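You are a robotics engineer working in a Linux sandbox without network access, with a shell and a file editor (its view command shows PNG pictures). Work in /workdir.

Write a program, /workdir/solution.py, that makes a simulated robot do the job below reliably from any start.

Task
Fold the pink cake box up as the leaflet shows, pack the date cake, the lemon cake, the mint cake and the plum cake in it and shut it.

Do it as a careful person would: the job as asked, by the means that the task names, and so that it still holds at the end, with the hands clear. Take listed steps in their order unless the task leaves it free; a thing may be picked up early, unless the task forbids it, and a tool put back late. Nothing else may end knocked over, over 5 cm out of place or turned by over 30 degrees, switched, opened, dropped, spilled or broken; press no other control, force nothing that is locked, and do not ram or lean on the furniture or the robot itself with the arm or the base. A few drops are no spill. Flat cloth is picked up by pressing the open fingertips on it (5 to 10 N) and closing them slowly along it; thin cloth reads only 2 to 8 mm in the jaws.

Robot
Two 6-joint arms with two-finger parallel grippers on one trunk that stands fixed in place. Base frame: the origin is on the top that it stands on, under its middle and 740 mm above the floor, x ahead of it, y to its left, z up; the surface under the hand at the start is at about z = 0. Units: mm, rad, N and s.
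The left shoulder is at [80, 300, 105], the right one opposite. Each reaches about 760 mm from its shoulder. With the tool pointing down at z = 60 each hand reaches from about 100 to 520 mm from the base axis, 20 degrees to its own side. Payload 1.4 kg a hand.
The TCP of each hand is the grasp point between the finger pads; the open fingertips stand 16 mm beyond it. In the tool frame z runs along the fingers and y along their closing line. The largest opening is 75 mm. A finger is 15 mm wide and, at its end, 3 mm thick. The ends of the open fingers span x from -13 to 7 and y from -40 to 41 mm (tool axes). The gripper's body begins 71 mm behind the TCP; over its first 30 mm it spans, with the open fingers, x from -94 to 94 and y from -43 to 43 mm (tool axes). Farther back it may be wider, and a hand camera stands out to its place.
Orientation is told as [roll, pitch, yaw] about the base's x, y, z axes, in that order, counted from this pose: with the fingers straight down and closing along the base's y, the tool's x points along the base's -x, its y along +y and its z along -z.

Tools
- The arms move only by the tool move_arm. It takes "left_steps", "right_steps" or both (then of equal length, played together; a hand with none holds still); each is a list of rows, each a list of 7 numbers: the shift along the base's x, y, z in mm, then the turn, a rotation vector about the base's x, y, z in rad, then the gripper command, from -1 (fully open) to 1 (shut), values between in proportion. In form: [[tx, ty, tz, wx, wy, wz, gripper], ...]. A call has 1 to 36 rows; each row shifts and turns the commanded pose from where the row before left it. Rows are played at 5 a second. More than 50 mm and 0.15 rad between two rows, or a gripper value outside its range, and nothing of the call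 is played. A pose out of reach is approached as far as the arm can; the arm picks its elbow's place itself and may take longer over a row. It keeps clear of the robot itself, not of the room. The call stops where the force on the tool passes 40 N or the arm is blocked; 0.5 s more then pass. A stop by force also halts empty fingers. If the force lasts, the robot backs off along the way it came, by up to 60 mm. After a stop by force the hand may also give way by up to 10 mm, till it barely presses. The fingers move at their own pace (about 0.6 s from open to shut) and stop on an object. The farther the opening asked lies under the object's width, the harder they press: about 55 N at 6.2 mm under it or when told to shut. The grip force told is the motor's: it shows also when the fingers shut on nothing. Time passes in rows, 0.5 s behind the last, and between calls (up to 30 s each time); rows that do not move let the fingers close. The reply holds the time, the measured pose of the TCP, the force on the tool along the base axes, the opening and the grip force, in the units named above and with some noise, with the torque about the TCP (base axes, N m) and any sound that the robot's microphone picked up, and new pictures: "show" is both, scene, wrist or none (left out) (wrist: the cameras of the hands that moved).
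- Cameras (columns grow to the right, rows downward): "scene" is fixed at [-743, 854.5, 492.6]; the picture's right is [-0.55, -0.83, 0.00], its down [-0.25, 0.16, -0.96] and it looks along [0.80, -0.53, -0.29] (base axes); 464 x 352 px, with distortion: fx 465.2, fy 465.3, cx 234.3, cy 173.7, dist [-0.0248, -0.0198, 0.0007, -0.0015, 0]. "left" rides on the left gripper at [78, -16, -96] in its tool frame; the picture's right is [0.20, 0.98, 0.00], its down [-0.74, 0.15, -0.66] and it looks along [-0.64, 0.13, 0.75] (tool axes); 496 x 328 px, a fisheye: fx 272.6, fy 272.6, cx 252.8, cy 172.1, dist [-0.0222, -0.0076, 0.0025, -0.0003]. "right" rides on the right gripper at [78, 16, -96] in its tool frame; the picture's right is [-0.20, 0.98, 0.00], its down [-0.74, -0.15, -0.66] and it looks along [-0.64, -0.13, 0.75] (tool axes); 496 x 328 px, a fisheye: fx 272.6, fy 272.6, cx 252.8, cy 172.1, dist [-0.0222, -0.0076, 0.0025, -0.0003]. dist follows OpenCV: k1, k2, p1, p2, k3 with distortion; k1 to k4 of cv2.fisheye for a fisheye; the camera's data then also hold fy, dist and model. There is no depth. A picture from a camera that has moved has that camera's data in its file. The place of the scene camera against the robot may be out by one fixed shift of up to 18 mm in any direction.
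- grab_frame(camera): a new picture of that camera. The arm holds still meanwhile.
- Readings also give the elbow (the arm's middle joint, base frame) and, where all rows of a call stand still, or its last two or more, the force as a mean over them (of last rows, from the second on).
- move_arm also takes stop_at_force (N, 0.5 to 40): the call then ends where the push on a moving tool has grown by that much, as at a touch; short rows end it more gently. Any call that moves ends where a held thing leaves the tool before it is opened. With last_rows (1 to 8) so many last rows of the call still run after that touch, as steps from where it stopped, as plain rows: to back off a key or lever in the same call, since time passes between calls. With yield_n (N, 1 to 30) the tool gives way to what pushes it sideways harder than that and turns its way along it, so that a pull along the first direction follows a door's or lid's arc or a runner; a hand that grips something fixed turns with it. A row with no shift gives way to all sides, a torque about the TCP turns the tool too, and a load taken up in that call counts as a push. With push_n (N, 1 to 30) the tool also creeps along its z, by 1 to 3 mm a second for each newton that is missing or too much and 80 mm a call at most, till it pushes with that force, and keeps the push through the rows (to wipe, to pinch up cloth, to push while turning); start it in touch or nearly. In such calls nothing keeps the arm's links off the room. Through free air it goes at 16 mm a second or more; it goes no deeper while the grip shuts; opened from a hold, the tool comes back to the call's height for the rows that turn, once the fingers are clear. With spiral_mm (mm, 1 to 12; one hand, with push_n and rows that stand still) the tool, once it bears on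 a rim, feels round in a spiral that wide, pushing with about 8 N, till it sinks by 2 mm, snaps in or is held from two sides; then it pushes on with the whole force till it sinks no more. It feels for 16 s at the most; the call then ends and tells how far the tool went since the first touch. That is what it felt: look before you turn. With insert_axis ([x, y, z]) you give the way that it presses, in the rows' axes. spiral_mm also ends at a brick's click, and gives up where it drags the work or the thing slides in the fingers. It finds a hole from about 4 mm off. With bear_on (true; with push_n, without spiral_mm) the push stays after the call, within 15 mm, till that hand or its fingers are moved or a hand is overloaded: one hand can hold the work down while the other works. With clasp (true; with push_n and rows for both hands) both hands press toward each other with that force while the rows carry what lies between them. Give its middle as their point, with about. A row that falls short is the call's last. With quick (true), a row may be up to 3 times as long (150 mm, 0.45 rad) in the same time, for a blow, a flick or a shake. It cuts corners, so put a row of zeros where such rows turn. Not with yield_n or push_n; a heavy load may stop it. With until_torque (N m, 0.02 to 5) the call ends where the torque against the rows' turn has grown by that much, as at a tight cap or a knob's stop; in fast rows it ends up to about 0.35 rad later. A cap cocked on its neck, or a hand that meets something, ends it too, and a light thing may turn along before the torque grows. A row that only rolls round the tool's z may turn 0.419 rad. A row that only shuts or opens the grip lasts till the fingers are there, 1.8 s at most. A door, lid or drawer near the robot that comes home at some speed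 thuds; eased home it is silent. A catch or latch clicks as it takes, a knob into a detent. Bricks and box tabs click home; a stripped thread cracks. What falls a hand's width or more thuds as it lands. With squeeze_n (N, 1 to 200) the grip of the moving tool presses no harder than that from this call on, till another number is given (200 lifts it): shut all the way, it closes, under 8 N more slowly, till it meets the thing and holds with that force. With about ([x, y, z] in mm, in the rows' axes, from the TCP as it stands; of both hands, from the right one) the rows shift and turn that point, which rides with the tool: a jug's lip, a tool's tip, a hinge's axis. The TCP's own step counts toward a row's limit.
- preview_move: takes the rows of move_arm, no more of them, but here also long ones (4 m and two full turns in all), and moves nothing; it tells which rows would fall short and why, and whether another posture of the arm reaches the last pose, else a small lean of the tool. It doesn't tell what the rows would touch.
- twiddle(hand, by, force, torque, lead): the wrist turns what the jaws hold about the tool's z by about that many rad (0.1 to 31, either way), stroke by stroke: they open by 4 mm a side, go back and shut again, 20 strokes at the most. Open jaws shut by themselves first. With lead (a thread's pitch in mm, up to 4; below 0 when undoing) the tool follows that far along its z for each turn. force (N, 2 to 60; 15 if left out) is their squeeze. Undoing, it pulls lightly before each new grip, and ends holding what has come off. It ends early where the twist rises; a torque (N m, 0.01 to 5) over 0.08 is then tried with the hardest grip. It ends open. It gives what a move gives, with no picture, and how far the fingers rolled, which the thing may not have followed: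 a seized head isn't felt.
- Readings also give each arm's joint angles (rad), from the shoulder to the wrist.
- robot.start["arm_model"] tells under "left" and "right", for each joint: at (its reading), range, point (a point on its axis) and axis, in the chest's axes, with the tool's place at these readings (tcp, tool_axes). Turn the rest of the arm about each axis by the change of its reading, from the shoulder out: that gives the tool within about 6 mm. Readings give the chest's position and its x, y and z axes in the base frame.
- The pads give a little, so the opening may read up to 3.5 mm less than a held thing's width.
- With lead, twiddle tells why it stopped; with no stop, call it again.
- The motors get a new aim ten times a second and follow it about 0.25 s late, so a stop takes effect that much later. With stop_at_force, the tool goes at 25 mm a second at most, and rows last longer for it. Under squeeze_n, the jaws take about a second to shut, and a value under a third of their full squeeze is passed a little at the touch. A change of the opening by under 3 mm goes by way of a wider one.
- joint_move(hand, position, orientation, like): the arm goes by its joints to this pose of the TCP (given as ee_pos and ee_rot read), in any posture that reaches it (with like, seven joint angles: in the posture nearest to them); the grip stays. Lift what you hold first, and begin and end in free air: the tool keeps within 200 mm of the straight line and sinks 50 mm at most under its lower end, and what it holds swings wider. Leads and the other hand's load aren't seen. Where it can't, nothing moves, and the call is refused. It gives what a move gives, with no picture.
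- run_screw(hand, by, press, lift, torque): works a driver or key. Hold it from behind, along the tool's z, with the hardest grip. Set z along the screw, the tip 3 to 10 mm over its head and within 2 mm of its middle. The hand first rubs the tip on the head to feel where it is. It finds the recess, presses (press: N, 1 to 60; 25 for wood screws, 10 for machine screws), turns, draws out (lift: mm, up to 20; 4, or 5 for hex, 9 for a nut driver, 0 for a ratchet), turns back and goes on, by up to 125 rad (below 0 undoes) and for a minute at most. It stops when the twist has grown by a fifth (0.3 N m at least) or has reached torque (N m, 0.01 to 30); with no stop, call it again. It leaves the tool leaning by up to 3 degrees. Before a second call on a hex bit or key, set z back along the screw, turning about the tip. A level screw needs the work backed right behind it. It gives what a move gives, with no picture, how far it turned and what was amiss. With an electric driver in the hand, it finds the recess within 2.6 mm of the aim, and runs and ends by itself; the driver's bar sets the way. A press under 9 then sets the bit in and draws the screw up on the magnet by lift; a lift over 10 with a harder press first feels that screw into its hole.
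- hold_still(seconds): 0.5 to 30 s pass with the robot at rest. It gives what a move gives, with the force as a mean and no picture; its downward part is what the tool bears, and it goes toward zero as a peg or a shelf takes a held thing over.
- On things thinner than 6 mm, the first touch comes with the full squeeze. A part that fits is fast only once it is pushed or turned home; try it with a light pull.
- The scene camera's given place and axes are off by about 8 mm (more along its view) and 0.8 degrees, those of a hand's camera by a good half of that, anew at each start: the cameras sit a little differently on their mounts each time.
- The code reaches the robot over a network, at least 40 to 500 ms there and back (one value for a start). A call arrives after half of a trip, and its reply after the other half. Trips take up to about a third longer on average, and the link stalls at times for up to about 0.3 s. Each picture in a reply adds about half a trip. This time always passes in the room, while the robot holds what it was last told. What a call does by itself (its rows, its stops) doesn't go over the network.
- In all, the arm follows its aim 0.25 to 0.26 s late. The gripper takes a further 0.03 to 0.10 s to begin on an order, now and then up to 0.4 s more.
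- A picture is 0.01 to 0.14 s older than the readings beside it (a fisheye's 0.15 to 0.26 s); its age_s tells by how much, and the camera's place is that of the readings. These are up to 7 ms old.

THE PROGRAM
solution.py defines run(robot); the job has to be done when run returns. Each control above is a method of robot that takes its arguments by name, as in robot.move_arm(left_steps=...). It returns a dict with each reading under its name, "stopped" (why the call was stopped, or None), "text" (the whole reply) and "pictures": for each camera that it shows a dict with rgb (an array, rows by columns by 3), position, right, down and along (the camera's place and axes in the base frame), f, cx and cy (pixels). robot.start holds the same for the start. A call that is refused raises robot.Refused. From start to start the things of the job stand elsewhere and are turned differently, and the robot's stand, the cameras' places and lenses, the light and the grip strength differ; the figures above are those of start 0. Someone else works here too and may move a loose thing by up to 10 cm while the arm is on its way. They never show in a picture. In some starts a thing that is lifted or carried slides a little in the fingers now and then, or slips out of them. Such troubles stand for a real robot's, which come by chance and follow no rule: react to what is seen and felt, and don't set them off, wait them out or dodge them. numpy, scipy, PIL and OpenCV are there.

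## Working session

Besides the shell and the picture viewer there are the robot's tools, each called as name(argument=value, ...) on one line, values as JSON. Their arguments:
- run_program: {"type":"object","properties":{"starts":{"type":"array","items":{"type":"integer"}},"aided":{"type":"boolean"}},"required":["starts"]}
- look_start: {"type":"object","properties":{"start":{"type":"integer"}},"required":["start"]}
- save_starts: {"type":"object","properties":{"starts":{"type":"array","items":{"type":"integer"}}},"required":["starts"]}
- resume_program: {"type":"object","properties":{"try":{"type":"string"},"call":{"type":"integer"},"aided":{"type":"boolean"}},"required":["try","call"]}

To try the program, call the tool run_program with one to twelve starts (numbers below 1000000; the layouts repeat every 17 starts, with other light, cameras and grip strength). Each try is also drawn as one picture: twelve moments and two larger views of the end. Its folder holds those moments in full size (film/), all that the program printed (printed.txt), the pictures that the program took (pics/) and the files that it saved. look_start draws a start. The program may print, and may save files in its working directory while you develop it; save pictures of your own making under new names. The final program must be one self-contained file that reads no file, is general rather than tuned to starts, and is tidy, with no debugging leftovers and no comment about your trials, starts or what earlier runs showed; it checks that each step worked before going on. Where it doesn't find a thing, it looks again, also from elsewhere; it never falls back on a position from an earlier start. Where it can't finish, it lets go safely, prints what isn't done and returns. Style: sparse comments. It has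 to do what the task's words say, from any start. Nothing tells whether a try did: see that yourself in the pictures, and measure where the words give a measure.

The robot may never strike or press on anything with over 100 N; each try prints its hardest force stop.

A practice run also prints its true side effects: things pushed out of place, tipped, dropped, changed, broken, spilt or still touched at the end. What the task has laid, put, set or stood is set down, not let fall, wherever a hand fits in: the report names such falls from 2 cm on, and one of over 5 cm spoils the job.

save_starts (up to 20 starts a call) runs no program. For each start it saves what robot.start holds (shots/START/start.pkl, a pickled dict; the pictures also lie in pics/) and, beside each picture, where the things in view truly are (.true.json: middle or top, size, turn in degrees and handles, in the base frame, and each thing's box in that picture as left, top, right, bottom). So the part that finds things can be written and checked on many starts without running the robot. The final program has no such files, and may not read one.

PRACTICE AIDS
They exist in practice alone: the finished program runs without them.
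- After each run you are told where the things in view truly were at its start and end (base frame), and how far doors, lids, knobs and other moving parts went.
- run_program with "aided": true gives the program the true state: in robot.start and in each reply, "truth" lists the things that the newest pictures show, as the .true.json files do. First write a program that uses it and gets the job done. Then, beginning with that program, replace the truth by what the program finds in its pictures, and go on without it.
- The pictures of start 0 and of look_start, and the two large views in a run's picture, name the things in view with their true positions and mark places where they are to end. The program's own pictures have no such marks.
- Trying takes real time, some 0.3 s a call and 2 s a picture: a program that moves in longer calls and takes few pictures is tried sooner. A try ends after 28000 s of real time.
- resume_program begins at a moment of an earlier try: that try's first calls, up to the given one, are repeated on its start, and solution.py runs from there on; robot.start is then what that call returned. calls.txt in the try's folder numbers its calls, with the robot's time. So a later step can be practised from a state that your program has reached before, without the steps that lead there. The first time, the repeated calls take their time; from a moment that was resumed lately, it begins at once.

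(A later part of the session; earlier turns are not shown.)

```bash
cd /workdir && cat src/see.py src/plan.py
```

```text
NAMES = list(PANELS)
CARRIES = np.eye(len(NAMES), dtype=bool)
for _k, _name in enumerate(NAMES[1:], 1):
    CARRIES[:, _k] |= CARRIES[:, NAMES.index(PANELS[_name][0])]
BORDERS = np.array([np.resize(ConvexHull(outline).equations, (8, 3)) for *_, outline in PANELS.values()])
HINGE_POINTS = np.array([(*point, CARD / 2, 1) for _, point, _, _ in PANELS.values()])
HINGE_AXES = np.array([(out[1], -out[0], 0, 0) for _, _, out, _ in PANELS.values()], float)


def outline_samples(step=7):
    """Points along the panels' outlines: panel, place, outward direction and the panel that joins there (-1 at a cut edge)."""
    rows = []
    for k, (*_, outline) in enumerate(PANELS.values()):
        hull = ConvexHull(outline)
        for (a, b), normal in zip(hull.points[hull.simplices], hull.equations[:, :2]):
            n = int(norm(b - a) / step) + 1
            for p in a + (np.arange(n)[:, None] + 0.5) / n * (b - a):
                gaps = (BORDERS @ vec(*p + 0.5 * normal, 1)).max(-1)
                tab = 4 * (p[0] > 185 and 29 < abs(p[1]) < 61)
                rows.append((k, (p[0] + tab, p[1], 0), (*normal, 0), gaps.argmin() if gaps.min() < 0 else -1))
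    return [np.array(column) for column in zip(*rows)]


OWNER, SPOT, OUTWARD, JOINED = outline_samples()


def crossings(frames, eye, points, margin):
    """For each panel, how far (mm) behind each point the line of sight passes through it; nan if it does not."""
    R, origin = frames[:, :3, :3], frames[:, None, :3, 3]
    c, d = (eye - origin) @ R, (points - eye) @ R
    t = (CARD / 2 - c[..., 2]) / (d[..., 2] + 1e-9)
    slant = np.minimum(np.abs((d[..., :2] / (d[..., 2:] + 1e-9)) @ BORDERS[..., :2].transpose(0, 2, 1)), 12)
    gap = (c + t[..., None] * d)[..., :2] @ BORDERS[..., :2].transpose(0, 2, 1) + BORDERS[:, None, :, 2] - margin * slant
    return np.where((gap.max(-1) < margin) & (t > 0), (t - 1) * norm(points - eye), np.nan)


class Edges:
    """The outline points that a camera at pose C can see."""

    def __init__(self, sight, C, B, angles):
        self.frames = B @ np.array(list(panel_frames(angles).values())[1:])
        R, origin, eye, cut = self.frames[OWNER, :3, :3], self.frames[OWNER, :3, 3], C[:3, 3], JOINED < 0
        up, out = R[:, :, 2], dot(R, OUTWARD[:, None])
        inner = (dot(eye - origin, up) > CARD / 2)[:, None]
        p = dot(R, SPOT[:, None]) + origin + inner * CARD * (up - ~cut[:, None] * out / 2)
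        across = (1 - 2 * inner) * CARD * up
        uv, ahead, beyond, under = sight.view.project(np.array([p, p + np.cross(up, out), p + out, p + across]), C)
        normal, bare = (ahead - uv)[:, ::-1] * (1, -1), cut & (dot(eye - p, out) > 0) & (p[:, 2] > 7)
        normal *= (np.sign(dot(normal, np.where(bare[:, None], under, beyond) - uv)) / (norm(normal) + 1e-9))[:, None]
        broad, strip = dot(normal, beyond - uv) > 0.12, bare & (dot(normal, under - uv) > 1.8)
        fold = dot(up, self.frames[JOINED, :3, 2]) < 0.8
        keep = np.flatnonzero(sight.shows(uv, norm(p - eye)) & (broad | strip) & (cut | fold))
        other = np.arange(len(NAMES))[:, None] != OWNER
        keep = keep[~((crossings(self.frames, eye, (p - 2.5 * out * ~strip[:, None])[keep], 1.2) < -0.5) & other[:, keep]).any(0)]
        past = p + np.where(strip[:, None], 1.7 * across, 3.5 * out)
        backed = ((crossings(self.frames, eye, past[keep], 0.8) > -9) & other[:, keep]).any(0)
        near, far = backed | broad[keep], keep[backed & strip[keep]]
        self.sure = np.r_[(~backed | strip[keep])[near], strip[far]]
        near = keep[near]
        self.owner, self.weight = OWNER[np.r_[near, far]], np.minimum(norm(ahead - uv), 1)[np.r_[near, far]]
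        self.p, self.uv, self.normal = np.r_[p[near], (p + across)[far]], np.r_[uv[near], under[far]], np.r_[normal[near], -normal[far]]


# A finger's outline in the tool's frame, y counted from its pad: the edges that the camera sees, then its root and rail
FINGER = np.array([(5.8, 0, 16), (6.6, 2.6, 16), (6.6, 7.4, -11.3), (6.8, 22.2, -47), (-59.7, 2.9, -45), (-4, -0.7, 16), (7, 24, -59), (-70, 24, -60), (-70, 2, -60)])
RAIL = np.array([(-27, y, -63) for y in range(-90, 91, 30)] + [(-27, y, -110) for y in range(90, -91, -30)], float)


def finger_outlines(opening):
    return [(FINGER + Y * opening / 2) * (1, f, 1) for f in (1, -1)]


def camera_seat(views, mount):
    """Where a hand's camera truly sits, told by its open fingers, and how plainly they show."""
    grey = cv2.GaussianBlur(np.mean([view.rgb.mean(-1) for view in views], 0).astype(np.float32), (0, 0), 0.8)
    lines = [(F[k], F[k + 1], f, n) for F, f in zip(finger_outlines(WIDE), (1, -1)) for k, n in ((0, 3), (1, 9), (2, 8), (4, 8))]
    p = np.vstack([np.linspace(a, b, n + 2)[1:-1] for a, b, _, n in lines])
    along = np.vstack([np.tile(f * unit(b - a), (n, 1)) for a, b, f, n in lines])
    normal = (views[0].project(p + along, mount) - views[0].project(p, mount))[:, ::-1] * (1, -1)

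    def contrast(x, width):
        uv = views[0].project(p + x[:, None, :3] + np.cross(x[:, None, 3:], p), mount)
        outer, inner = (sample(grey, uv + s * (1.5 + 5 * width) * normal / norm(normal)[:, None]) for s in (1, -1))
        return np.tanh((outer - inner) / grey.mean() * 1.5).mean(-1) - 15 * dot(x[:, 3:], x[:, 3:])

    x, plain = climb(contrast, np.zeros(6), (5, 4, 7, 0.006, 0.006, 0.006), 10, 2000, 30)
    return inv(pose(x[:3], rot(x[3:]))) @ mount, plain


class Sight:
    """A hand camera's picture made ready for finding things: its pinkness, and how far it sees past the robot."""

    def __init__(self, view, side, q, seat, opening, balls):
        self.view, self.side, self.q, self.seat = view, side, q, seat
        self.rgb = cv2.GaussianBlur(view.rgb.astype(np.float32), (0, 0), 1.0)
        self.pink = np.log(self.rgb + 6) @ np.float32([1, -1.6, 0.6])
        rays = view.rays(np.stack(np.meshgrid(np.arange(2, view.w + 2, 4), np.arange(2, view.h + 2, 4)), -1))
        ahead = rays @ balls[:, :3].T
        hit = (ahead > 0) & (dot(balls[:, :3], balls[:, :3]) - ahead ** 2 < (balls[:, 3] + 3) ** 2)
        self.range = np.where(hit, ahead - balls[:, 3], 1e4).min(-1).astype(np.float32)
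        for points in *finger_outlines(opening), RAIL:
            hull = cv2.convexHull(np.round(view.project(points, seat) / 4 - 0.5).astype(np.int32))
            cv2.polylines(cv2.fillConvexPoly(self.range, hull, 0), [hull], True, 0, 2)

    def shows(self, uv, distance):
        u, v = np.moveaxis(np.clip(uv, 0, (self.view.w - 1, self.view.h - 1)).astype(int) // 4, -1, 0)
        return self.view.inside(uv, 4) & (self.range[v, u] > distance)

    def offsets(self, edges, reach):
        """How far along its normal each outline point finds its edge, and how plain (0 to 1) that is."""
        steps = np.arange(-reach - 3, reach + 4.0)
        line = edges.uv[:, None] + steps[:, None] * edges.normal[:, None]
        aside = edges.normal[:, None, ::-1] * (1.5, -1.5)
        level = sum(sample(self.pink, line + s * aside) for s in (-1, 0, 1)) / 3
        drop = (level[:, :-4] + level[:, 1:-3] - level[:, 3:-1] - level[:, 4:]) / 2
        drop = np.where(edges.sure[:, None], drop, np.abs(drop))
        peak = (drop[:, 1:-1] >= np.maximum(drop[:, :-2], drop[:, 2:])) & self.shows(line[:, 3:-3], 1)
        plain = peak * np.clip((drop[:, 1:-1] - 0.04) / 0.08, 0, 1)
        i, k = np.arange(len(line)), ((plain + peak * drop[:, 1:-1]) / (1 + (steps[3:-3] / reach) ** 2)).argmax(1)
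        a, b, c = drop[i, k], drop[i, k + 1], drop[i, k + 2]
        return steps[k + 3] + np.clip(0.5 * (c - a) / np.maximum(2 * b - a - c, 1e-4), -1, 1), plain[i, k]


CREASES = slice(3, 2 + len(NAMES))
JOINTS = {side: slice(CREASES.stop + 12 * i, CREASES.stop + 12 * (i + 1)) for i, side in enumerate(SIGN)}
FOUND = 0.62
JOINT_OFFSET, JOINT_PLAY = vec(0.7, 1.4, 1.4, 2.2, 1.8, 1.8), vec(0.2, 0.12, 0.15, 0.25, 0.25, 0.3)


class Belief:
    """A Kalman filter over the box's place, its creases' angles and each arm's lasting and passing joint offsets (mm, degrees)."""

    def __init__(self):
        self.x = np.zeros(JOINTS['right'].stop)
        self.P = np.diag(np.r_[40, 40, 10, np.full(len(NAMES) - 1, 0.3), np.tile(np.r_[JOINT_OFFSET, JOINT_PLAY], 2)] ** 2)
        self.postures, self.fixed = dict.fromkeys(SIGN, np.zeros(6)), set(NAMES)

    @staticmethod
    def box(x):
        return flat(x[0], x[1], x[2] * DEG), dict(zip(NAMES, np.r_[0, x[CREASES]]))

    def offsets(self, side, x=None):
        return (self.x if x is None else x)[JOINTS[side]].reshape(2, 6).sum(0) * DEG

    def doubt(self, name):
        return np.sqrt(np.diag(self.P)[2 + NAMES.index(name)])

    def expect(self, name, angle, doubt):
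        (self.fixed.add if doubt < 1 else self.fixed.discard)(name)
        k = 2 + NAMES.index(name)
        self.P[k] = self.P[:, k] = 0
        self.x[k], self.P[k, k] = angle, doubt ** 2

    def stir(self, shift, B=None, creases=0.0):
        self.P[:3, :3] += np.diag(vec(shift, shift, shift / 3) ** 2)
        self.P[CREASES, CREASES] += np.diag([(creases * (name not in self.fixed)) ** 2 for name in NAMES[1:]])
        if B is not None:
            self.x[:3] = B[0, 3], B[1, 3], heading(B) / DEG

    def slopes(self, sight, x):
        """The edges in view, and how they move across the picture with each part of the state."""
        T, points, axes = forward(sight.side, sight.q + self.offsets(sight.side, x))
        edges = Edges(sight, T @ sight.seat, *self.box(x))
        slope = dot(sight.view.project(edges.p + 0.1 * np.eye(3)[:, None], T @ sight.seat) - edges.uv, edges.normal).T / 0.1
        points = np.vstack([dot(edges.frames, HINGE_POINTS[:, None])[:, :3], points])
        axes = np.vstack([Z, dot(edges.frames, HINGE_AXES[:, None])[1:, :3], -axes])
        swing = (np.cross(edges.p, slope) @ axes.T + slope @ np.cross(points, axes).T) * DEG
        J = np.zeros((len(slope), len(x)))
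        J[:, :CREASES.stop] = np.hstack([slope[:, :2], swing[:, :-6] * CARRIES.T[edges.owner]])
        J[:, JOINTS[sight.side]] = np.tile(swing[:, -6:], 2)
        return edges, J

    def haze(self, sight, names, P=None):
        """The doubt about the hand's place over the box and about the named creases; under 1 is good enough."""
        P = self.P if P is None else P
        tip, J = apply(forward(sight.side, sight.q)[0], TIP), np.zeros((3, len(self.x)))
        J[:, :3] = -np.column_stack([X, Y, np.cross(Z, tip - self.x[:3]) * DEG])
        J[:, JOINTS[sight.side]] = np.tile(jacobian(sight.side, sight.q, tip)[:, :3].T * DEG, 2)
        return np.sqrt(max([np.trace(J @ P @ J.T) / 16] + [np.diag(P)[2 + NAMES.index(name)] / 16 for name in names]))

    def promise(self, sight, names):
        edges, J = self.slopes(sight, self.x)
        return self.haze(sight, names, np.linalg.inv(np.linalg.inv(self.P) + J.T @ (J * 0.2 * (edges.weight * edges.sure)[:, None])))

    def refine(self, sight, x, firmness, reaches):
        """Gauss-Newton from x: the state, its information, its score and the share of the sure outline that was found."""
        for reach in reaches:
            edges, J = self.slopes(sight, x)
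            if len(J) < 4 or x[CREASES].max() > 140:
                return x, firmness, -99.0, 0.0
            miss, plain = sight.offsets(edges, reach)
            step = np.zeros(len(x))
            for scale in reach, reach / 2, reach / 3:
                w = plain * edges.weight * np.where(edges.sure, 0.5, 0.12) / (1 + ((miss - J @ step) / max(scale, 1.5)) ** 2) ** 2
                H = J.T @ (J * w[:, None]) + firmness
                step = np.linalg.solve(H, J.T @ (w * miss) - firmness @ (x - self.x))
            x = x + step
        found = plain * np.exp(-0.5 * (miss / 1.5) ** 2)
        score = np.where(edges.sure, 1.7 * found - 0.7, 0.6 * found - 0.15) @ edges.weight - (x - self.x) @ firmness @ (x - self.x) / 3
        return x, H, score, (found * edges.sure) @ edges.weight / (edges.sure @ edges.weight + 4)

    def update(self, sight):
        """Fits the box to a picture from many starts; returns the share of its outline that was found."""
        play = np.arange(len(self.x))[JOINTS[sight.side]][6:]
        fade = np.ones(len(self.x))
        fade[play] = 0.7 * np.exp(-norm(sight.q - self.postures[sight.side]))
        self.x, self.P, self.postures[sight.side] = self.x * fade, self.P * fade * fade[:, None], sight.q
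        self.P[play, play] += (1 - fade[play] ** 2) * JOINT_PLAY ** 2
        firmness, doubt, rng = np.linalg.inv(self.P), np.sqrt(np.diag(self.P)), np.random.default_rng(0)
        fits = [self.refine(sight, self.x, firmness, (20, 10, 5, 3))]
        for _ in range(1 + (doubt[CREASES].max() > 5)):
            starts = np.tile(max(fits, key=lambda fit: fit[2])[0], (int(min(4 + doubt[0] ** 2 / 12, 150)), 1))
            starts[:, :3] = self.x[:3] + rng.normal(size=(len(starts), 3)) * (doubt[:3] + (3, 3, 1))
            fits += [self.refine(sight, x, firmness, (30, 20, 10, 5, 3)) for x in starts]
            for k in np.flatnonzero(doubt[CREASES] > 5) + CREASES.start:
                best = max(fits, key=lambda fit: fit[2])[0]
                for angle in np.arange(max(self.x[k] - 3 * doubt[k], min(self.x[k] - 10, 0)), min(self.x[k] + 3 * doubt[k], 130), 9):
                    fits.append(self.refine(sight, np.r_[best[:k], angle, best[k + 1:]], firmness, (10, 5, 3)))
        scores = np.array([fit[2] for fit in fits])
        x, H, _, share = self.refine(sight, fits[scores.argmax()][0], firmness, (3, 3))
        if share >= FOUND:
            rivals = np.average([(fit[0] - x) ** 2 for fit in fits], 0, np.exp((scores - scores.max()) / 1.2))
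            self.x, self.P = x, np.linalg.inv(H) + np.diag(rivals * (np.arange(len(x)) < CREASES.stop))
        self.share = share
        return share


class Task:
    """A piece of work on the box: ways for the working hand to choose from, and spots where the other may hold it down."""

    def __init__(self, ways, states, spots=None, press=(0, 0, -12), spot_costs=0.0):
        self.ways, self.states, self.spots, self.press, self.spot_costs = ways, states, spots, vec(*press), spot_costs
        self.points = np.unique(np.vstack([rim_points(angles) for angles in states]), axis=0)


def ease(room, side, T, openings, forces):
    """How well (mm) an arm gets through rows of poses while it exerts the forces; its spheres, as they stand and as commanded."""
    q, reach = inverse(side, T)
    margin, P = 200 * reach.min(-1), np.zeros(T.shape[:-2] + (2, len(RADII), 3))
    ok = margin > 0
    if ok.any():
        q, T = q[ok], T[ok]
        tips = T[..., :3, 3] + T[..., :3, :3] @ TIP
        bend = dot(jacobian(side, q, tips)[..., :3], np.broadcast_to(forces, ok.shape + tips.shape[1:])[ok][..., None, :]) / STIFFNESS
        real, commanded = spheres(side, q, openings), spheres(side, q + bend, openings)
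        P[ok] = np.stack([real, commanded], -3)
        spare = np.minimum(q + bend - Q_LO, Q_HI - q - bend).min(-1)
        margin[ok] = np.min([200 * reach[ok], 200 * spare + 15, 300 * (0.44 - np.hypot(bend[..., 1:4].sum(-1), bend[..., 4])),
                             room.for_arm(real), (from_body(commanded[..., :-10, :]) - RADII[:-10]).min(-1) - 3,
                             np.where(tips[..., 2] < 10, 25 - room.beyond(tips), np.inf)], (0, -1))
    return margin, P


def way_ease(room, side, B, way):
    keys = way.keys()
    forces = np.array([w['force'] for w in keys.points])
    return ease(room, side, B[..., None, :, :] @ keys.poses(), keys.openings(), forces @ np.swapaxes(B[..., :3, :3], -1, -2))


def pointing(side, p, tilt, sway=0, roll=0):
    """Tool poses with the fingertip at points p, tilted away from the arm's foot and swayed sideways (degrees)."""
    out = p - FOOT[side]
    R = rot(-tilt * DEG * Y) @ rot(sway * DEG * X) @ rot(roll * DEG * Z) @ DOWN
    T = flat(p[..., 0], p[..., 1], np.arctan2(out[..., 1], out[..., 0])) @ pose(-R @ TIP, R)
    T[..., 2, 3] += p[..., 2]
    return T


HOLDS = [(tilt, sway, roll) for tilt in (14, 27, 38, 0, -12) for sway in (0, 20, -20) for roll in (0, 80, -80)]
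ENOUGH = 25.0


def best_hold(room, side, B, task, other):
    """The best pose in which an arm holds the box down beside the other arm's spheres."""
    T = np.concatenate([pointing(side, apply(B, task.spots), *hold) for hold in HOLDS])
    above = pose(60 * Z) @ T
    margin, P = ease(room, side, np.stack([T, above], 1), 0, vec(B[:3, :3] @ task.press, 0 * Z))
    ok = margin > 0
    if not ok.any():
        return margin.max(), None
    T, P, margin = T[ok], P[ok, 0], margin[ok]
    margin = np.minimum(margin, between_arms(P[:, None], other).min((-1, -2)))
    local = apply(inv(B), P[:, 0])
    for angles in task.states:
        margin = np.minimum(margin, (from_panels(local, angles, raised_panels(angles)) - RADII).min(-1) + 8)
    awkward = np.concatenate([np.full(len(task.spots), ((tilt - 10) / 10) ** 2 + abs(sway) / 7 + abs(roll) / 50) + task.spot_costs
                              for tilt, sway, roll in HOLDS])[ok]
    best = np.argmax(np.minimum(margin, ENOUGH) - awkward)
    return margin[best], T[best]


def options(room, B, task):
    """For each place of the box, the scores of all (side, way) pairs."""
    clear = room.for_box(B, task.points) + 8
    scores = np.full((len(B), 2, len(task.ways)), -np.inf)
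    for i, side in enumerate(SIGN):
        limit = clear
        if task.spots is not None:
            far = norm((apply(B, task.spots) - FOOT[OTHER[side]])[..., :2])
            limit = np.minimum(clear, np.minimum(610 - far, far - 140).max(-1))
        ok = limit > 0
        for k, way in enumerate(task.ways):
            scores[ok, i, k] = np.minimum(np.minimum(way_ease(room, side, B[ok], way)[0], limit[ok]), ENOUGH) - way.cost
    return scores


class Plan:
    def __init__(self, score=-np.inf, B=None, side=None, way=None, hold=None):
        self.score, self.B, self.side, self.way, self.hold = score, B, side, way, hold


def plan_at(room, B, task, scores=None, floor=-10.0, tries=8):
    scores = options(room, B[None], task)[0] if scores is None else scores
    best = Plan()
    for index in np.argsort(-scores, None)[:tries]:
        score, side, way = scores.flat[index], list(SIGN)[index // len(task.ways)], task.ways[index % len(task.ways)]
        if score <= max(best.score, floor, -way.cost):
            continue
        hold = None
        if task.spots is not None:
            margin, hold = best_hold(room, OTHER[side], B, task, way_ease(room, side, B[None], way)[1][0])
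            score = min(score, margin - way.cost) if margin > 0 else -np.inf
        if score > best.score:
            best = Plan(score, B, side, way, hold)
    return best


def places_near(B, rng, turning, n=6000):
    """Other places for the box, the nearest first, and the effort to get there."""
    shift = rng.normal(size=(n, 3)) * (1, 1, 0.006 * turning) * rng.uniform(15, 130, (n, 1))
    effort = norm(shift[:, :2]) + 200 * np.abs(shift[:, 2])
    shift, pivot = shift[np.argsort(effort)], pose(-80 * X)
    return B @ pivot @ flat(*shift.T) @ inv(pivot), np.sort(effort)


def plan_elsewhere(room, B, task, rng, angles):
    places, effort = places_near(B, rng, max(angles['side+'], angles['side-']) > 55)
    ok = room.for_box(places, task.points) > 0
    places, toll = places[ok], effort[ok] / 25
    best, worth = Plan(), -np.inf
    for i in range(0, len(places), 120):
        if worth > ENOUGH - 3 - toll[i]:
            break
        scores = options(room, places[i:i + 120], task)
        hopes = scores.max((1, 2)) - toll[i:i + 120]
        for k in np.argsort(-hopes)[:5]:
            if hopes[k] > worth and plan_slide(room, B, places[i + k], angles).way:
                plan = plan_at(room, places[i + k], task, scores[k], worth + toll[i + k], 3)
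                if plan.score - toll[i + k] > worth:
                    best, worth = plan, plan.score - toll[i + k]
    return best


def slide_path(B0, B1, spot):
    a, b, turn = apply(B0, spot), apply(B1, spot), wrap(heading(B1) - heading(B0))
    s = np.linspace(0, 1, int(norm(b - a) / 25 + abs(turn) / 0.12) + 2)
    return flat(*(a + s[:, None] * (b - a)).T[:2], heading(B0) + s * turn) @ pose(-spot * (1, 1, 0))


DRAG = 10.0


def drag_holds(B, side, angles):
    """Tool poses in the box's frame from which it can be slid: jaws on a raised side, or else fingertips on a flat panel."""
    grips = [pose(crease(name, along)[:3, 3] + 27 * Z, crease(name)[:3, :3] @ lean(t, flip, pitch)) @ pose(-TIP)
             for name in ('side+', 'side-') if angles[name] > 55
             for along, (t, pitch), flip in product((0, -35, 35), ((4, 0), (4, -20), (4, 20), (4, -38)), (0, 1))]
    if grips:
        return np.array(grips), True
    spots = apply(B, [(x, y, CARD) for x in (40, 0, -40, -180, -216, -255) for y in (0, 35, -35)])
    return inv(B) @ np.concatenate([pointing(side, spots, tilt) for tilt in (14, 27, 0)]), False


def plan_slide(room, B0, B1, angles):
    """An arm and its way to slide the box from one place to another."""
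    path, best = slide_path(B0, B1, -40 * X), Plan()
    clear = room.for_box(path, rim_points(angles))
    if clear.min() < min(clear[0], 4) - 2:
        return best
    for side in SIGN:
        local, gripped = drag_holds(path[len(path) // 2], side, angles)
        T = np.concatenate([path @ local[:, None], pose(60 * Z) @ path[[0, -1]] @ local[:, None]], 1)
        margin, P = ease(room, side, T, 50, -DRAG * Z * (not gripped))
        others = [name for name in raised_panels(angles) if not (gripped and ('side' in name or 'ear' in name and angles[name] < 20))]
        margin = np.minimum(margin, (from_panels(apply(inv(B0), P[:, 0, 0]), angles, others) - RADII).min(-1) + 4)
        scores = np.minimum(margin, ENOUGH) - 10 * (1 + local[:, 2, 2])
        k = scores.argmax()
        if margin[k] > 3 and scores[k] > best.score:
            tips = T[k, :-2, :3, 3] + T[k, :-2, :3, :3] @ TIP
            way = Way(T[k, 0, :3, :3], 50).to(tips[0] + 60 * Z).to(tips[0] + 15 * Z)
            if gripped:
                way.to(tips[0], speed=10).to(opening=12).to(opening=3, shut=True).to().to()
                for tip, R in zip(tips, T[k, :, :3, :3]):
                    way.to(tip + 2 * Z, R=R, speed=12)
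                way.to(tips[-1]).to().to(opening=50, shut=False).to()
            else:
                pull = 0.6 * DRAG * unit(tips[-1] - tips[0])
                way.to(tips[0], -DRAG * Z, speed=6)
                for tip, R in zip(tips[1:], T[k, 1:, :3, :3]):
                    way.to(tip, pull - DRAG * Z, R=R, speed=12)
                way.to(force=pull - DRAG * Z).to(force=-DRAG * Z).to()
            best = Plan(scores[k], B1, side, way.to(tips[-1] + 60 * Z, speed=30))
    return best


def find_route(clearance, start, goal, rng):
    """Postures that lead from start to goal in straight joint moves, as clear of things as can be."""
    def judge(routes):
        s = np.linspace(0, 1, 11)[:, None]
        q = routes[:, :-1, None] + s * (routes[:, 1:, None] - routes[:, :-1, None])
        q = q.reshape(len(routes), -1, 6)
        away = [norm((q - end) * JOINT_SWEEP) for end in (start, goal)]
        need = np.minimum(np.minimum(ends[0] + 0.12 * away[0], ends[1] + 0.12 * away[1]) - 3, ENOUGH)
        return np.maximum(need - clearance(q), 0).max(-1), norm(np.diff(routes, axis=1) * JOINT_SWEEP).sum(-1)

    ends = clearance(np.array([start, goal]))
    best = np.linspace(start, goal, 5)
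    lack = judge(best[None])[0][0]
    if lack <= 0:
        return [goal], 0
    for spread in 0.25, 0.6, 0.9, 0.4, 0.25, 0.15, 0.08, 0.05:
        noise = rng.normal(size=(70, 5, 6)) * rng.uniform(0, 1, (70, 5, 1)) + rng.normal(size=(70, 1, 6))
        noise[0] = noise[:, 0] = noise[:, -1] = 0
        routes = best + noise * spread * rng.uniform(0.2, 1, (70, 1, 1)) * (0.5, 0.8, 0.8, 0.8, 0.4, 0.5)
        routes[:, 1:-1] = np.clip(routes[:, 1:-1], ROUTE_LO, ROUTE_HI)
        lacks, lengths = judge(routes)
        k = np.argmin(60 * lacks + lengths)
        best, lack = routes[k], lacks[k]
    return list(best[1:]), lack


JOINT_SWEEP = vec(350, 350, 350, 220, 160, 70)
ROUTE_LO, ROUTE_HI = vec(-2.4, -0.9, 0.55, -0.6, 0.6, -2.0), vec(2.4, 1.6, 2.9, 1.5, 2.55, 2.0)
```

```bash
cd /workdir && cat src/ways.py src/hands.py
```

```text
TORQUE = 130.0
FLAPS = {'side+': (48, 0, 'base'), 'side-': (48, 0, 'base'), 'wing+': (38.5, -14, 'lid'), 'wing-': (38.5, 14, 'lid'), 'tuck': (40, 0, 'lid')}


def lean(t, flip, pitch=0):
    """In a crease's frame: the jaws close across the crease, the fingers point inward by t and toward the camera's side by pitch."""
    return rot(-t * DEG * X) @ rot(np.pi * flip * Z) @ rot(pitch * DEG * Y) @ DOWN


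def arc(a):
    return vec(0, np.cos(a * DEG), np.sin(a * DEG)), vec(0, -np.sin(a * DEG), np.cos(a * DEG))


def corner_drop(pitch):
    return 5.4 * abs(np.sin(pitch * DEG))


def half_tip(R, direction):
    return np.abs(direction @ R) @ (5.4, 2, 0)


def pry_way(w, flip, pitch, push=13.5, t=7.0, top=70):
    """The outer finger's pad presses on the edge of the flat panel and takes it up by friction."""
    low = corner_drop(pitch) * Z
    way = Way(lean(t, flip, pitch), 60, 1 - 2 * flip).to((0, w + 10, 70)).to((0, w + 10, 20)).to((w + 9) * Y + low, (0, 0, -3), speed=6)
    way.to((w - 3) * Y + low, (0, -3, -2), speed=8).to(force=(0, -push, -2)).to(force=(0, -push, -2))
    for a in 4, 8, 12, 16, 20, 25, 30, 40, 50, 60, top:
        out, up = arc(a)
        way.to(w * out - 4 * Y + low, min(a / 20, 1) * TORQUE / w * up - np.interp(a, [25, 50, 70], [push, 5, 2]) * out)
    return way.to(w * arc(top - 35)[0] + vec(0, 8, 10), speed=10).to((0, w + 10, 70), speed=30)


def sweep_way(w, R, start, top, depth=10):
    """The shut fingers wedge under a raised panel and push it past upright; then they press it down."""
    def behind(a):
        out, up = arc(max(a, 85))
        p = np.maximum(w * arc(a)[0] - (depth + max(70 - a, 0) / 5) * out - (1.5 + half_tip(R, up)) * up + 1.5 * Z, (0, -w, 2 + half_tip(R, Z)))
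        return p, TORQUE * min((a - start) / 15, 0.9 + a / 300) / (w - depth) * up

    first, bent = behind(start)[0] + 14 * Y, min(top, 122)
    way, down = Way(R).to(first * Y + (w + 20) * Z).to(first, speed=20), Way(R)
    for a in np.linspace(start + 10, bent, int((bent - start) / 14) + 2):
        way.to(*behind(a), speed=10)
    for a in np.linspace(bent, top, 3)[1:]:
        down.to(*behind(a), speed=10)
    return way, down.to(force=np.interp(top, [130, 150], [1, 1.8]) * down.last['force'])


def relax_way(w, R, top, depth=10):
    way = Way(R)
    for s in 0.75, 0.5, 0.25, 0:
        out, up = arc(top - 66 * (1 - s))
        way.to((w - depth) * out - (1.5 + half_tip(R, up)) * up + 1.5 * Z, s * TORQUE / (w - depth) * up, speed=15)
    return way.to((0, 24, w + 25), speed=30)


def spots_on(name, inset=16, step=24):
    corners = np.array(PANELS[name][3])
    low, high = corners.min(0) + inset, corners.max(0) - inset
    xs, ys = (np.linspace(a, b, int((b - a) / step) + 1) for a, b in zip(low, high))
    return np.array([(x, y, CARD) for x in xs for y in ys])


def flap_spots(name, aside_most):
    _, middle, parent = FLAPS[name]
    spots = spots_on(parent, 16, 20)
    aside, inward = np.abs(apply(inv(crease(name, middle)), spots)[:, :2].T)
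    keep = (aside < aside_most) & (inward < 100)
    return spots[keep], aside[keep] / aside_most * 4


def pry_task(name, angles):
    w, middle, _ = FLAPS[name]
    H = crease(name, middle)
    ways = [pry_way(w, flip, pitch).placed(H).offered((flip, pitch), cost)
            for flip in (0, 1) for pitch, cost in ((15, 0), (30, 2), (0, 1), (-20, 3), (-35, 5))]
    spots, costs = flap_spots(name, 45)
    return Task(clear_ways(ways, angles, (name,)), [dict(angles, **{name: 45})], spots, 6.5 * H[:3, 1] - 17 * Z, costs)


def sweep_task(name, angles, top):
    w, middle, _ = FLAPS[name]
    H = crease(name, middle)
    ways = []
    for t, pitch, roll in product((15, 30), (0, 20, -20), (0, 90, 180)):
        R = rot(-t * DEG * X) @ rot(pitch * DEG * Y) @ rot(roll * DEG * Z) @ DOWN
        ways.append(Way.__add__(*sweep_way(w, R, angles[name], top)).placed(H).offered(R, abs(pitch) / 10 + (roll != 90) * (45 - t) / 10))
    spots, costs = flap_spots(name, 70)
    return Task(clear_ways(ways, angles, (name, 'fear' + name[-1], 'bear' + name[-1]) if 'side' in name else (name,)), [dict(angles, **{name: a}) for a in (45, 90, top)], spots, 2 * H[:3, 1] - 14 * Z, costs)


def clear_ways(ways, angles, touched):
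    """Those ways that keep the hand off the raised panels that it is not to touch."""
    names, kept = [name for name in raised_panels(angles) if name not in touched], []
    for way in ways:
        gap = (from_panels(hand_spheres(way.poses(), way.openings()), angles, names) - RADII[:-10]).min()
        if gap > -2:
            kept.append(way.offered(way.style, way.cost + max(8 - gap, 0)))
    return kept


def ear_way(name, flip, start, top):
    """The jaws take an ear from above and turn it, which leaves its side upright; then they lead it back and let go."""
    def turn(way, first, last, upright=86):
        for a in np.linspace(first, last, int(abs(last - first) / 14) + 2):
            T = panel_frames({name: a, PANELS[name][0]: upright})[name] @ grip
            way.to(T[:3, 3], R=T[:3, :3], speed=10)
        return way

    (x, y), out = PANELS[name][1:3]
    grip = pose((x + 38 * out[0], np.sign(y) * 110, CARD / 2), frame(-np.sign(y) * Y, (1 - 2 * flip) * Z))
    there = turn(Way(None, 3).to(shut=True), start, top + 3)[1:]
    back = turn(there[-1:], top, max(top - 60, top / 2), 89)[1:]
    first = there.points[0]
    way = Way(first['R'], 56).to(first['p'] + 55 * Z).to(first['p'], speed=15).to(opening=3).to(shut=True).to().to().to()
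    return way + there, back.to(opening=30, shut=False).to().to(back.last['p'] + 55 * Z, speed=20)


EAR_BEND = {'f': 150, 'b': 160}


def ear_task(name, angles):
    now, goal = angles[name], EAR_BEND[name[0]]
    styles = [(flip, now + ahead, top) for flip, ahead, top in product((0, 1), (0, 10 + 12 * (now > 30)), (goal, 125, 100, 75, 50)) if top > 2 * now + 40 or top == goal]
    ways = [Way.__add__(*ear_way(name, *style)).offered(style, (style[2] < goal) * (9 - style[2] / 30) + (style[1] - now) / 12) for style in styles]
    spots = np.vstack([spots_on(panel, 22, 30) for panel in ('base', 'lid', 'back', 'front', 'inner') if panel not in raised_panels(angles)])
    lever = norm(spots - vec(*PANELS[name][1], CARD))
    return Task(clear_ways(ways, angles, (name, 'side' + name[-1])), [angles, dict(angles, **{name: 140})], spots[lever > 100], -14 * Z)


def front_edge(front, bend):
    """The inner wall's edge in the front crease's frame."""
    return 1.5 * Z + 47.5 * arc(front)[0] + 7.5 * arc(front + min(bend, 95))[0] + 44 * arc(front + bend)[0]


def lift_way(flip, pitch, push=8.0, t=7.0):
    """The outer finger's pad takes the inner wall's edge up and raises the front wall by it."""
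    way, low = pry_way(99, flip, pitch, push, t)[:6], corner_drop(pitch) * Z
    for a, b in (3, 4), (6, 9), (9, 14), (13, 20), (19, 23), (26, 24), (35, 24), (45, 22), (60, 20), (75, 18), (88, 18):
        edge = front_edge(a, b) - 1.5 * Z
        out = unit(edge)
        way.to(edge - 3 * Y + low, min(a / 15, 1) * TORQUE / 98 * np.cross(X, out) - np.interp(a, [13, 45, 70], [push, 2.5, 1]) * out)
    return way.to(front_edge(55, 0) + vec(0, 10, 5), speed=10).to(front_edge(55, 0) + vec(0, 15, 45), speed=30)


def crimp_way(flip, pitch, front, bend, depth=24):
    """The jaws take the inner wall, draw the front wall upright by it, then bend it over, which breaks the crease between them."""
    def carry(way, steps):
        for a, tilt, push in steps:
            p = front_edge(a, 90 + tilt - a) - depth * arc(90 + tilt)[0] + corner_drop(pitch) * Z
            way.to(p, push * arc(a)[1], R=lean(-tilt, flip, pitch), shut=True, speed=12)
        return way

    low, finger = corner_drop(pitch) * Z - depth * Z, 1 - 2 * flip
    first, upright = np.maximum(front_edge(front, bend) + 12 * Y + low, 5), front + 0.7 * (88 - front - bend)
    way = Way(lean(0, flip, pitch), 60, finger).to(first + 50 * Z).to(first, speed=20)
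    way.to(front_edge(upright, 88 - upright) + low, -2 * Y, speed=10).to(force=-2 * Y, opening=3)
    return (carry(way, [(upright, 0, 1)] * 3 + [(80, 8, 2), (95, 20, 3)]),
            carry(Way(None, 3, finger), [(75, 22, 0), (55, 26, -3), (38, 30, -5)]),
            carry(Way(None, 3, finger), [(48, 0, 0)]).to(finger=0, opening=50, shut=False).to().to(front_edge(48, 42) + 25 * Z, speed=25))


def roll_way(flip, pitch, front, bend, depth=14):
    """The inner finger leads the inner wall over, draws it down on the ears and then closes on it against the other finger."""
    def behind(front, bend):
        out, up = arc(max(front + bend, 85))
        return np.maximum(front_edge(front, bend) - depth * out - 2 * up + 3 * Y + low, (0, -99, 6))

    low = corner_drop(pitch) * Z
    first = behind(front, bend) + 16 * Y
    way = Way(lean(15, flip, pitch), 50, 2 * flip - 1).to(first + 45 * Z).to(first, speed=20)
    for a, b in (45, 20), (60, 22), (75, 26), (86, 32), (88, 48):
        if a > front + 5:
            way.to(behind(a, b), 2 * arc(max(a + b, 70))[1], speed=12)
    for y, z, pull, press, opening, t in ((-24, 66, -3, 4, 50, 12), (-20, 58, -1, 8, 50, 8), (-17, 50, 1.5, 9, 50, 8), (-19, 42, 1.5, 7, 44, 4),
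                                          (-18, 35, 0, 6, 26, 0), (-17, 20, 0, 0, 21, 0)):
        way.to(vec(0, y, z) + low, (0, pull, -press), R=lean(t, flip, pitch), opening=opening, speed=4)
    return way


def pinch_way(flip, pitch):
    """The jaws close the double wall and, as they open, stroke the tabs down into their slots."""
    way = Way(lean(0, flip, pitch), 9).to((0, -4, 22), shut=True).to().to().to(force=-14 * Z).to(force=-14 * Z)
    return way.to(force=-14 * Z, shut=False, opening=14).to(force=-14 * Z).to().to(opening=40).to((0, -4, 85))


def seat_way(R):
    top = vec(0, -4, 50)
    return Way(R).to(top + 35 * Z).to(top + 8 * Z).to(top, -4 * Z, speed=5).to(force=-22 * Z).to(force=-22 * Z).to().to(top + 35 * Z, speed=20)


def seat_task(angles):
    turns = [(rot(t * DEG * X) @ rot(pitch * DEG * Y) @ rot(roll * DEG * Z) @ DOWN, (abs(t) + abs(pitch)) / 6) for t, pitch, roll in product((0, 12, -12), (0, 15, -15), (90, 270))]
    return Task([seat_way(R).placed(crease('front')).offered(R, cost) for R, cost in turns], [angles])


def front_task(make, angles):
    H = crease('front')
    ways = [make(flip, pitch).placed(H).offered((flip, pitch), abs(pitch + 10) / 10)
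            for flip in (0, 1) for pitch in (0, 15, 30, -15, -30)]
    spots = np.vstack([spots_on('base', 30, 22), spots_on('lid', 30, 30)])
    return Task(clear_ways(ways, angles, ('front', 'top', 'inner', 'fear+', 'fear-')), [angles, dict(angles, front=90, top=90, inner=0)],
                spots, 2 * X - 16 * Z, np.abs(spots[:, 1]) / 20 + np.clip(-spots[:, 0], 0, 90) / 15)


def lid_point(back, lid, along=162.0, off=0.0):
    """A point of the lid, or off its outer face, in the back crease's frame."""
    out, up = arc(back + lid)
    return 1.5 * Z + 48.5 * arc(back)[0] + along * out - off * up


def raise_way(wing, flip, pitch, top):
    """The jaws take the lid by a wing and raise the back wall with it; then they lead it back and let go."""
    def turn(way, first, last):
        for a in np.linspace(first, last, int(abs(last - first) / 12) + 2):
            T = panel_frames({'back': a})['lid'] @ pose(grip, rot(-0.15 * a * DEG * Y) @ R)
            way.to(T[:3, 3], R=T[:3, :3], speed=12)
        return way

    grip, R = vec(-205, PANELS[wing][1][1], 21), rot(-pitch * DEG * Y) @ rot(flip * np.pi * Z) @ DOWN
    way = turn(Way(R, 56).to(grip - 55 * R[:, 2]).to(grip, speed=15).to(opening=3).to(shut=True).to().to().to(), 0, top)
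    back = turn(way[-1:], top, top / 2)[1:]
    return way, back.to(opening=50, shut=False).to().to(back.last['p'] - 55 * back.last['R'][:, 2], speed=20)


def raise_task(angles):
    styles = product(('wing+', 'wing-'), (0, 1), (0, 20, 38), (88, 55))
    ways = [Way.__add__(*raise_way(*style)).offered(style, (88 - style[3]) / 5 + abs(style[2] - 30) / 15) for style in styles]
    spots = spots_on('base', 30, 22)
    return Task(ways, [angles, dict(angles, back=45), dict(angles, back=88)], spots, -14 * Z, np.abs(spots[:, 1]) / 20)


def shut_way(R, back, lid):
    """The shut fingers push the lid over by its far end."""
    def behind(back, lid):
        out, up = arc(max(back + lid, 85))
        return lid_point(back, lid) - 25 * out - 5 * up, 1.2 * up

    first = behind(back, lid)[0] + 30 * Y
    way = Way(R).to(first + 45 * Z).to(first, speed=20)
    for a in np.linspace(back + lid + 5, 145, 10):
        way.to(*behind(min(a, 90), max(a - 90, 0)), speed=15)
    return way


def shut_task(angles):
    ways = []
    for t, pitch, roll in product((10, 25, 40), (0, 25, -25), (0, 90, 180, 270)):
        R = rot(-t * DEG * X) @ rot(pitch * DEG * Y) @ rot(roll * DEG * Z) @ DOWN
        ways.append(shut_way(R, angles['back'], angles['lid']).to(lid_point(90, 90, 137, 2), -8 * Z).placed(crease('back')).offered(R, abs(t - 25) / 10 + abs(pitch) / 15))
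    spots = np.array([(82.5, y, 50.5) for y in (0, 25, -25, 50, -50)])
    return Task(ways, [angles, dict(angles, back=90, lid=0), dict(angles, back=90, lid=45)], spots, -10 * Z, np.abs(spots[:, 1]) / 20)


class Hands:
    """Both arms at the table: getting about, holding the box down and sliding it to where a task can be done."""

    def __init__(self, robot):
        self.robot, self.rng, self.belief = robot, np.random.default_rng(0), Belief()
        self.arms = {side: Arm(robot, side, self.belief) for side in SIGN}
        for side, arm in self.arms.items():
            arm.other = self.arms[OTHER[side]]
        self.room = self.holding = None
        self.packed = []

    @property
    def B(self):
        return self.belief.box(self.belief.x)[0]

    @property
    def angles(self):
        return self.belief.box(self.belief.x)[1]

    def sight(self, arm, q):
        balls = np.vstack([np.c_[spheres(arm.other.side, arm.other.q, arm.other.opening), RADII], STAND_BALLS])
        balls[:, :3] = apply(inv(forward(arm.side, q + self.belief.offsets(arm.side))[0] @ arm.seat), balls[:, :3])
        return Sight(arm.view, arm.side, q, arm.seat, arm.opening, balls)

    def snap(self, arm):
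        time.sleep(0.5)
        arm.view = View(self.robot.grab_frame(camera=arm.side)['pictures'][arm.side])
        return self.sight(arm, arm.bent(arm.view.T @ inv(arm.mount)))

    def outlooks(self, arm, target, heights=(65, 190)):
        """Free postures in which the hand's camera sees the target past the fingers, the nearest first."""
        spots = self.rng.uniform((-280, -280, heights[0]), (280, 280, heights[1]), (150, 40, 3)) + target * (1, 1, 0)
        T = np.concatenate([pointing(arm.side, p, *self.rng.uniform((-20, -30, -105), (45, 30, 105))) for p in spots])
        q, reach = inverse(arm.side, T)
        C = T @ arm.seat
        u, v = arm.view.pixels(dot(np.swapaxes(C[:, :3, :3], 1, 2), (target - C[:, :3, 3])[:, None])).T
        q = q[(reach > 0.1) & (np.abs(u / arm.view.w - 0.5) < 0.3) & (np.abs(v / arm.view.h - 0.25) < 0.13)]
        q = q[self.clearance(arm.side, q, arm.opening) > 25]
        return q[np.argsort(norm((q - arm.q) * JOINT_SWEEP))]

    def see(self, arm, *names):
        """Looks until the box's place and the named creases are known; returns whether the hand had to move for it."""
        for attempt in range(6):
            sight = self.snap(arm)
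            if self.belief.update(sight) < FOUND:
                self.belief.stir(min(6 * 2.5 ** attempt, 40), creases=3 * attempt)
            elif self.belief.haze(sight, names) < 1 + attempt / 3:
                self.report(sight, names)
                return attempt > 0
            self.report(sight, names)
            name = max(names, key=self.belief.doubt, default='base')
            postures = self.outlooks(arm, apply(self.B @ panel_frames(self.angles)[name], vec(*np.mean(PANELS[name][3], 0), 0)))[:30]
            if len(postures):
                cost = [self.belief.promise(self.sight(arm, q - self.belief.offsets(arm.side)), names) for q in postures]
                self.travel(arm, postures[np.argmin(cost + norm((postures - arm.q) * JOINT_SWEEP) / 1500)], arm.at['opening'])
        raise Trouble('the box is not seen plainly')

    def clearance(self, side, q, opening, avoid=None):
        P, other = spheres(side, q, opening), self.arms[OTHER[side]]
        avoid = spheres(other.side, other.q, other.opening)[None] if avoid is None else avoid
        box = (from_panels(apply(inv(self.B), P), self.angles, raised_panels(self.angles)) - RADII).min(-1)
        tucked = norm((P[..., :-10, :] - FOOT[side])[..., :2]).min(-1) - 20
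        return np.min([self.room.for_arm(P, busy=False), box + 5, tucked, *(between_arms(P, a) for a in avoid)], 0)

    def travel(self, arm, q, opening):
        route, lack = find_route(lambda q: self.clearance(arm.side, q, max(opening, arm.opening)), arm.q, q, self.rng)
        if lack > 14:
            raise Trouble(f'the {arm.side} arm finds no free route')
        arm.swing(route, opening)

    def approach(self, arm, way):
        w = way.points[0]
        q = inverse(arm.side, tool_pose(w))[0]
        if norm((q - arm.q) * JOINT_SWEEP) > 20:
            self.travel(arm, q, 0 if w['shut'] else w['opening'])

    def clear_for(self, side, way):
        """Takes the other arm out of the way."""
        arm, keys = self.arms[OTHER[side]], way.keys()
        q = np.vstack([inverse(side, keys.poses())[0], self.arms[side].q])
        avoid = spheres(side, np.vstack([q, (q[0] + q[-1]) / 2]), WIDE)
        if min(between_arms(spheres(arm.side, arm.q, arm.opening), a) for a in avoid) > 40:
            return
        spots = [FOOT[arm.side] + (r * np.cos(az), r * np.sin(az), z) for az in np.arange(-2.2, 2.3, 0.2) for r in (170, 240, 330) for z in (-15, 30)]
        q, reach = inverse(arm.side, np.concatenate([pointing(arm.side, np.array(spots), 10, 0, roll) for roll in (0, 80, -80)]))
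        q = q[reach > 0.05]
        worth = 20 * np.minimum(self.clearance(arm.side, q, arm.opening, avoid), 45) - norm((q - arm.q) * JOINT_SWEEP)
        self.travel(arm, q[worth.argmax()], arm.at['opening'])

    def let_go(self):
        if self.holding:
            arm, self.holding = self.holding, None
            arm.follow(Way(points=[arm.at]).to(force=0.7 * arm.at['force'] * Z).to().to(arm.at['p'] * (1, 1, 0) + 63 * Z, speed=30))

    def hold(self, arm, T, press):
        tip = apply(T, TIP)
        way = Way(T[:3, :3]).to(tip + 60 * Z).to(tip + 8 * Z).to(tip, -2 * Z).to(force=press * Z).to(force=self.B[:3, :3] @ press)
        self.clear_for(arm.side, way)
        self.approach(arm, way)
        self.holding = arm
        try:
            arm.follow(way)
        except Barred:
            if arm.force[2] > 0.8 * press[2]:
                raise

    def arrange(self, task):
        """A plan for the task; the box is first slid to another place if it cannot be done where it lies."""
        self.let_go()
        for attempt in range(5):
            plan = plan_at(self.room, self.B, task)
            if plan.score >= 9 - 3 * attempt:
                return plan
            better = plan_elsewhere(self.room, self.B, task, self.rng, self.angles)
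            if better.score > plan.score + 3:
                move = plan_slide(self.room, self.B, better.B, self.angles)
                self.note('slide', move)
                arm = self.arms[move.side]
                self.clear_for(arm.side, move.way)
                self.approach(arm, move.way)
                arm.follow(move.way)
                self.belief.stir(9, move.B, 2)
                self.see(arm)
            elif plan.way:
                return plan
        raise Trouble('no place was found where both hands reach the box')

    def begin(self, task):
        """Brings both hands into place for a task; returns the working arm and the style of its way."""
        for _ in range(4):
            plan = self.arrange(task)
            self.note('plan', plan)
            arm, way = self.arms[plan.side], plan.way.placed(self.B)
            if plan.hold is None:
                self.clear_for(plan.side, way)
            else:
                self.hold(arm.other, plan.hold, task.press)
            self.approach(arm, way)
            self.belief.stir(3)
            if self.see(arm):
                self.approach(arm, plan.way.placed(self.B))
            if norm(apply(self.B, task.points) - apply(plan.B, task.points)).max() < 18:
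                return arm, plan.way.style
        raise Trouble('the box does not stay in place')
```

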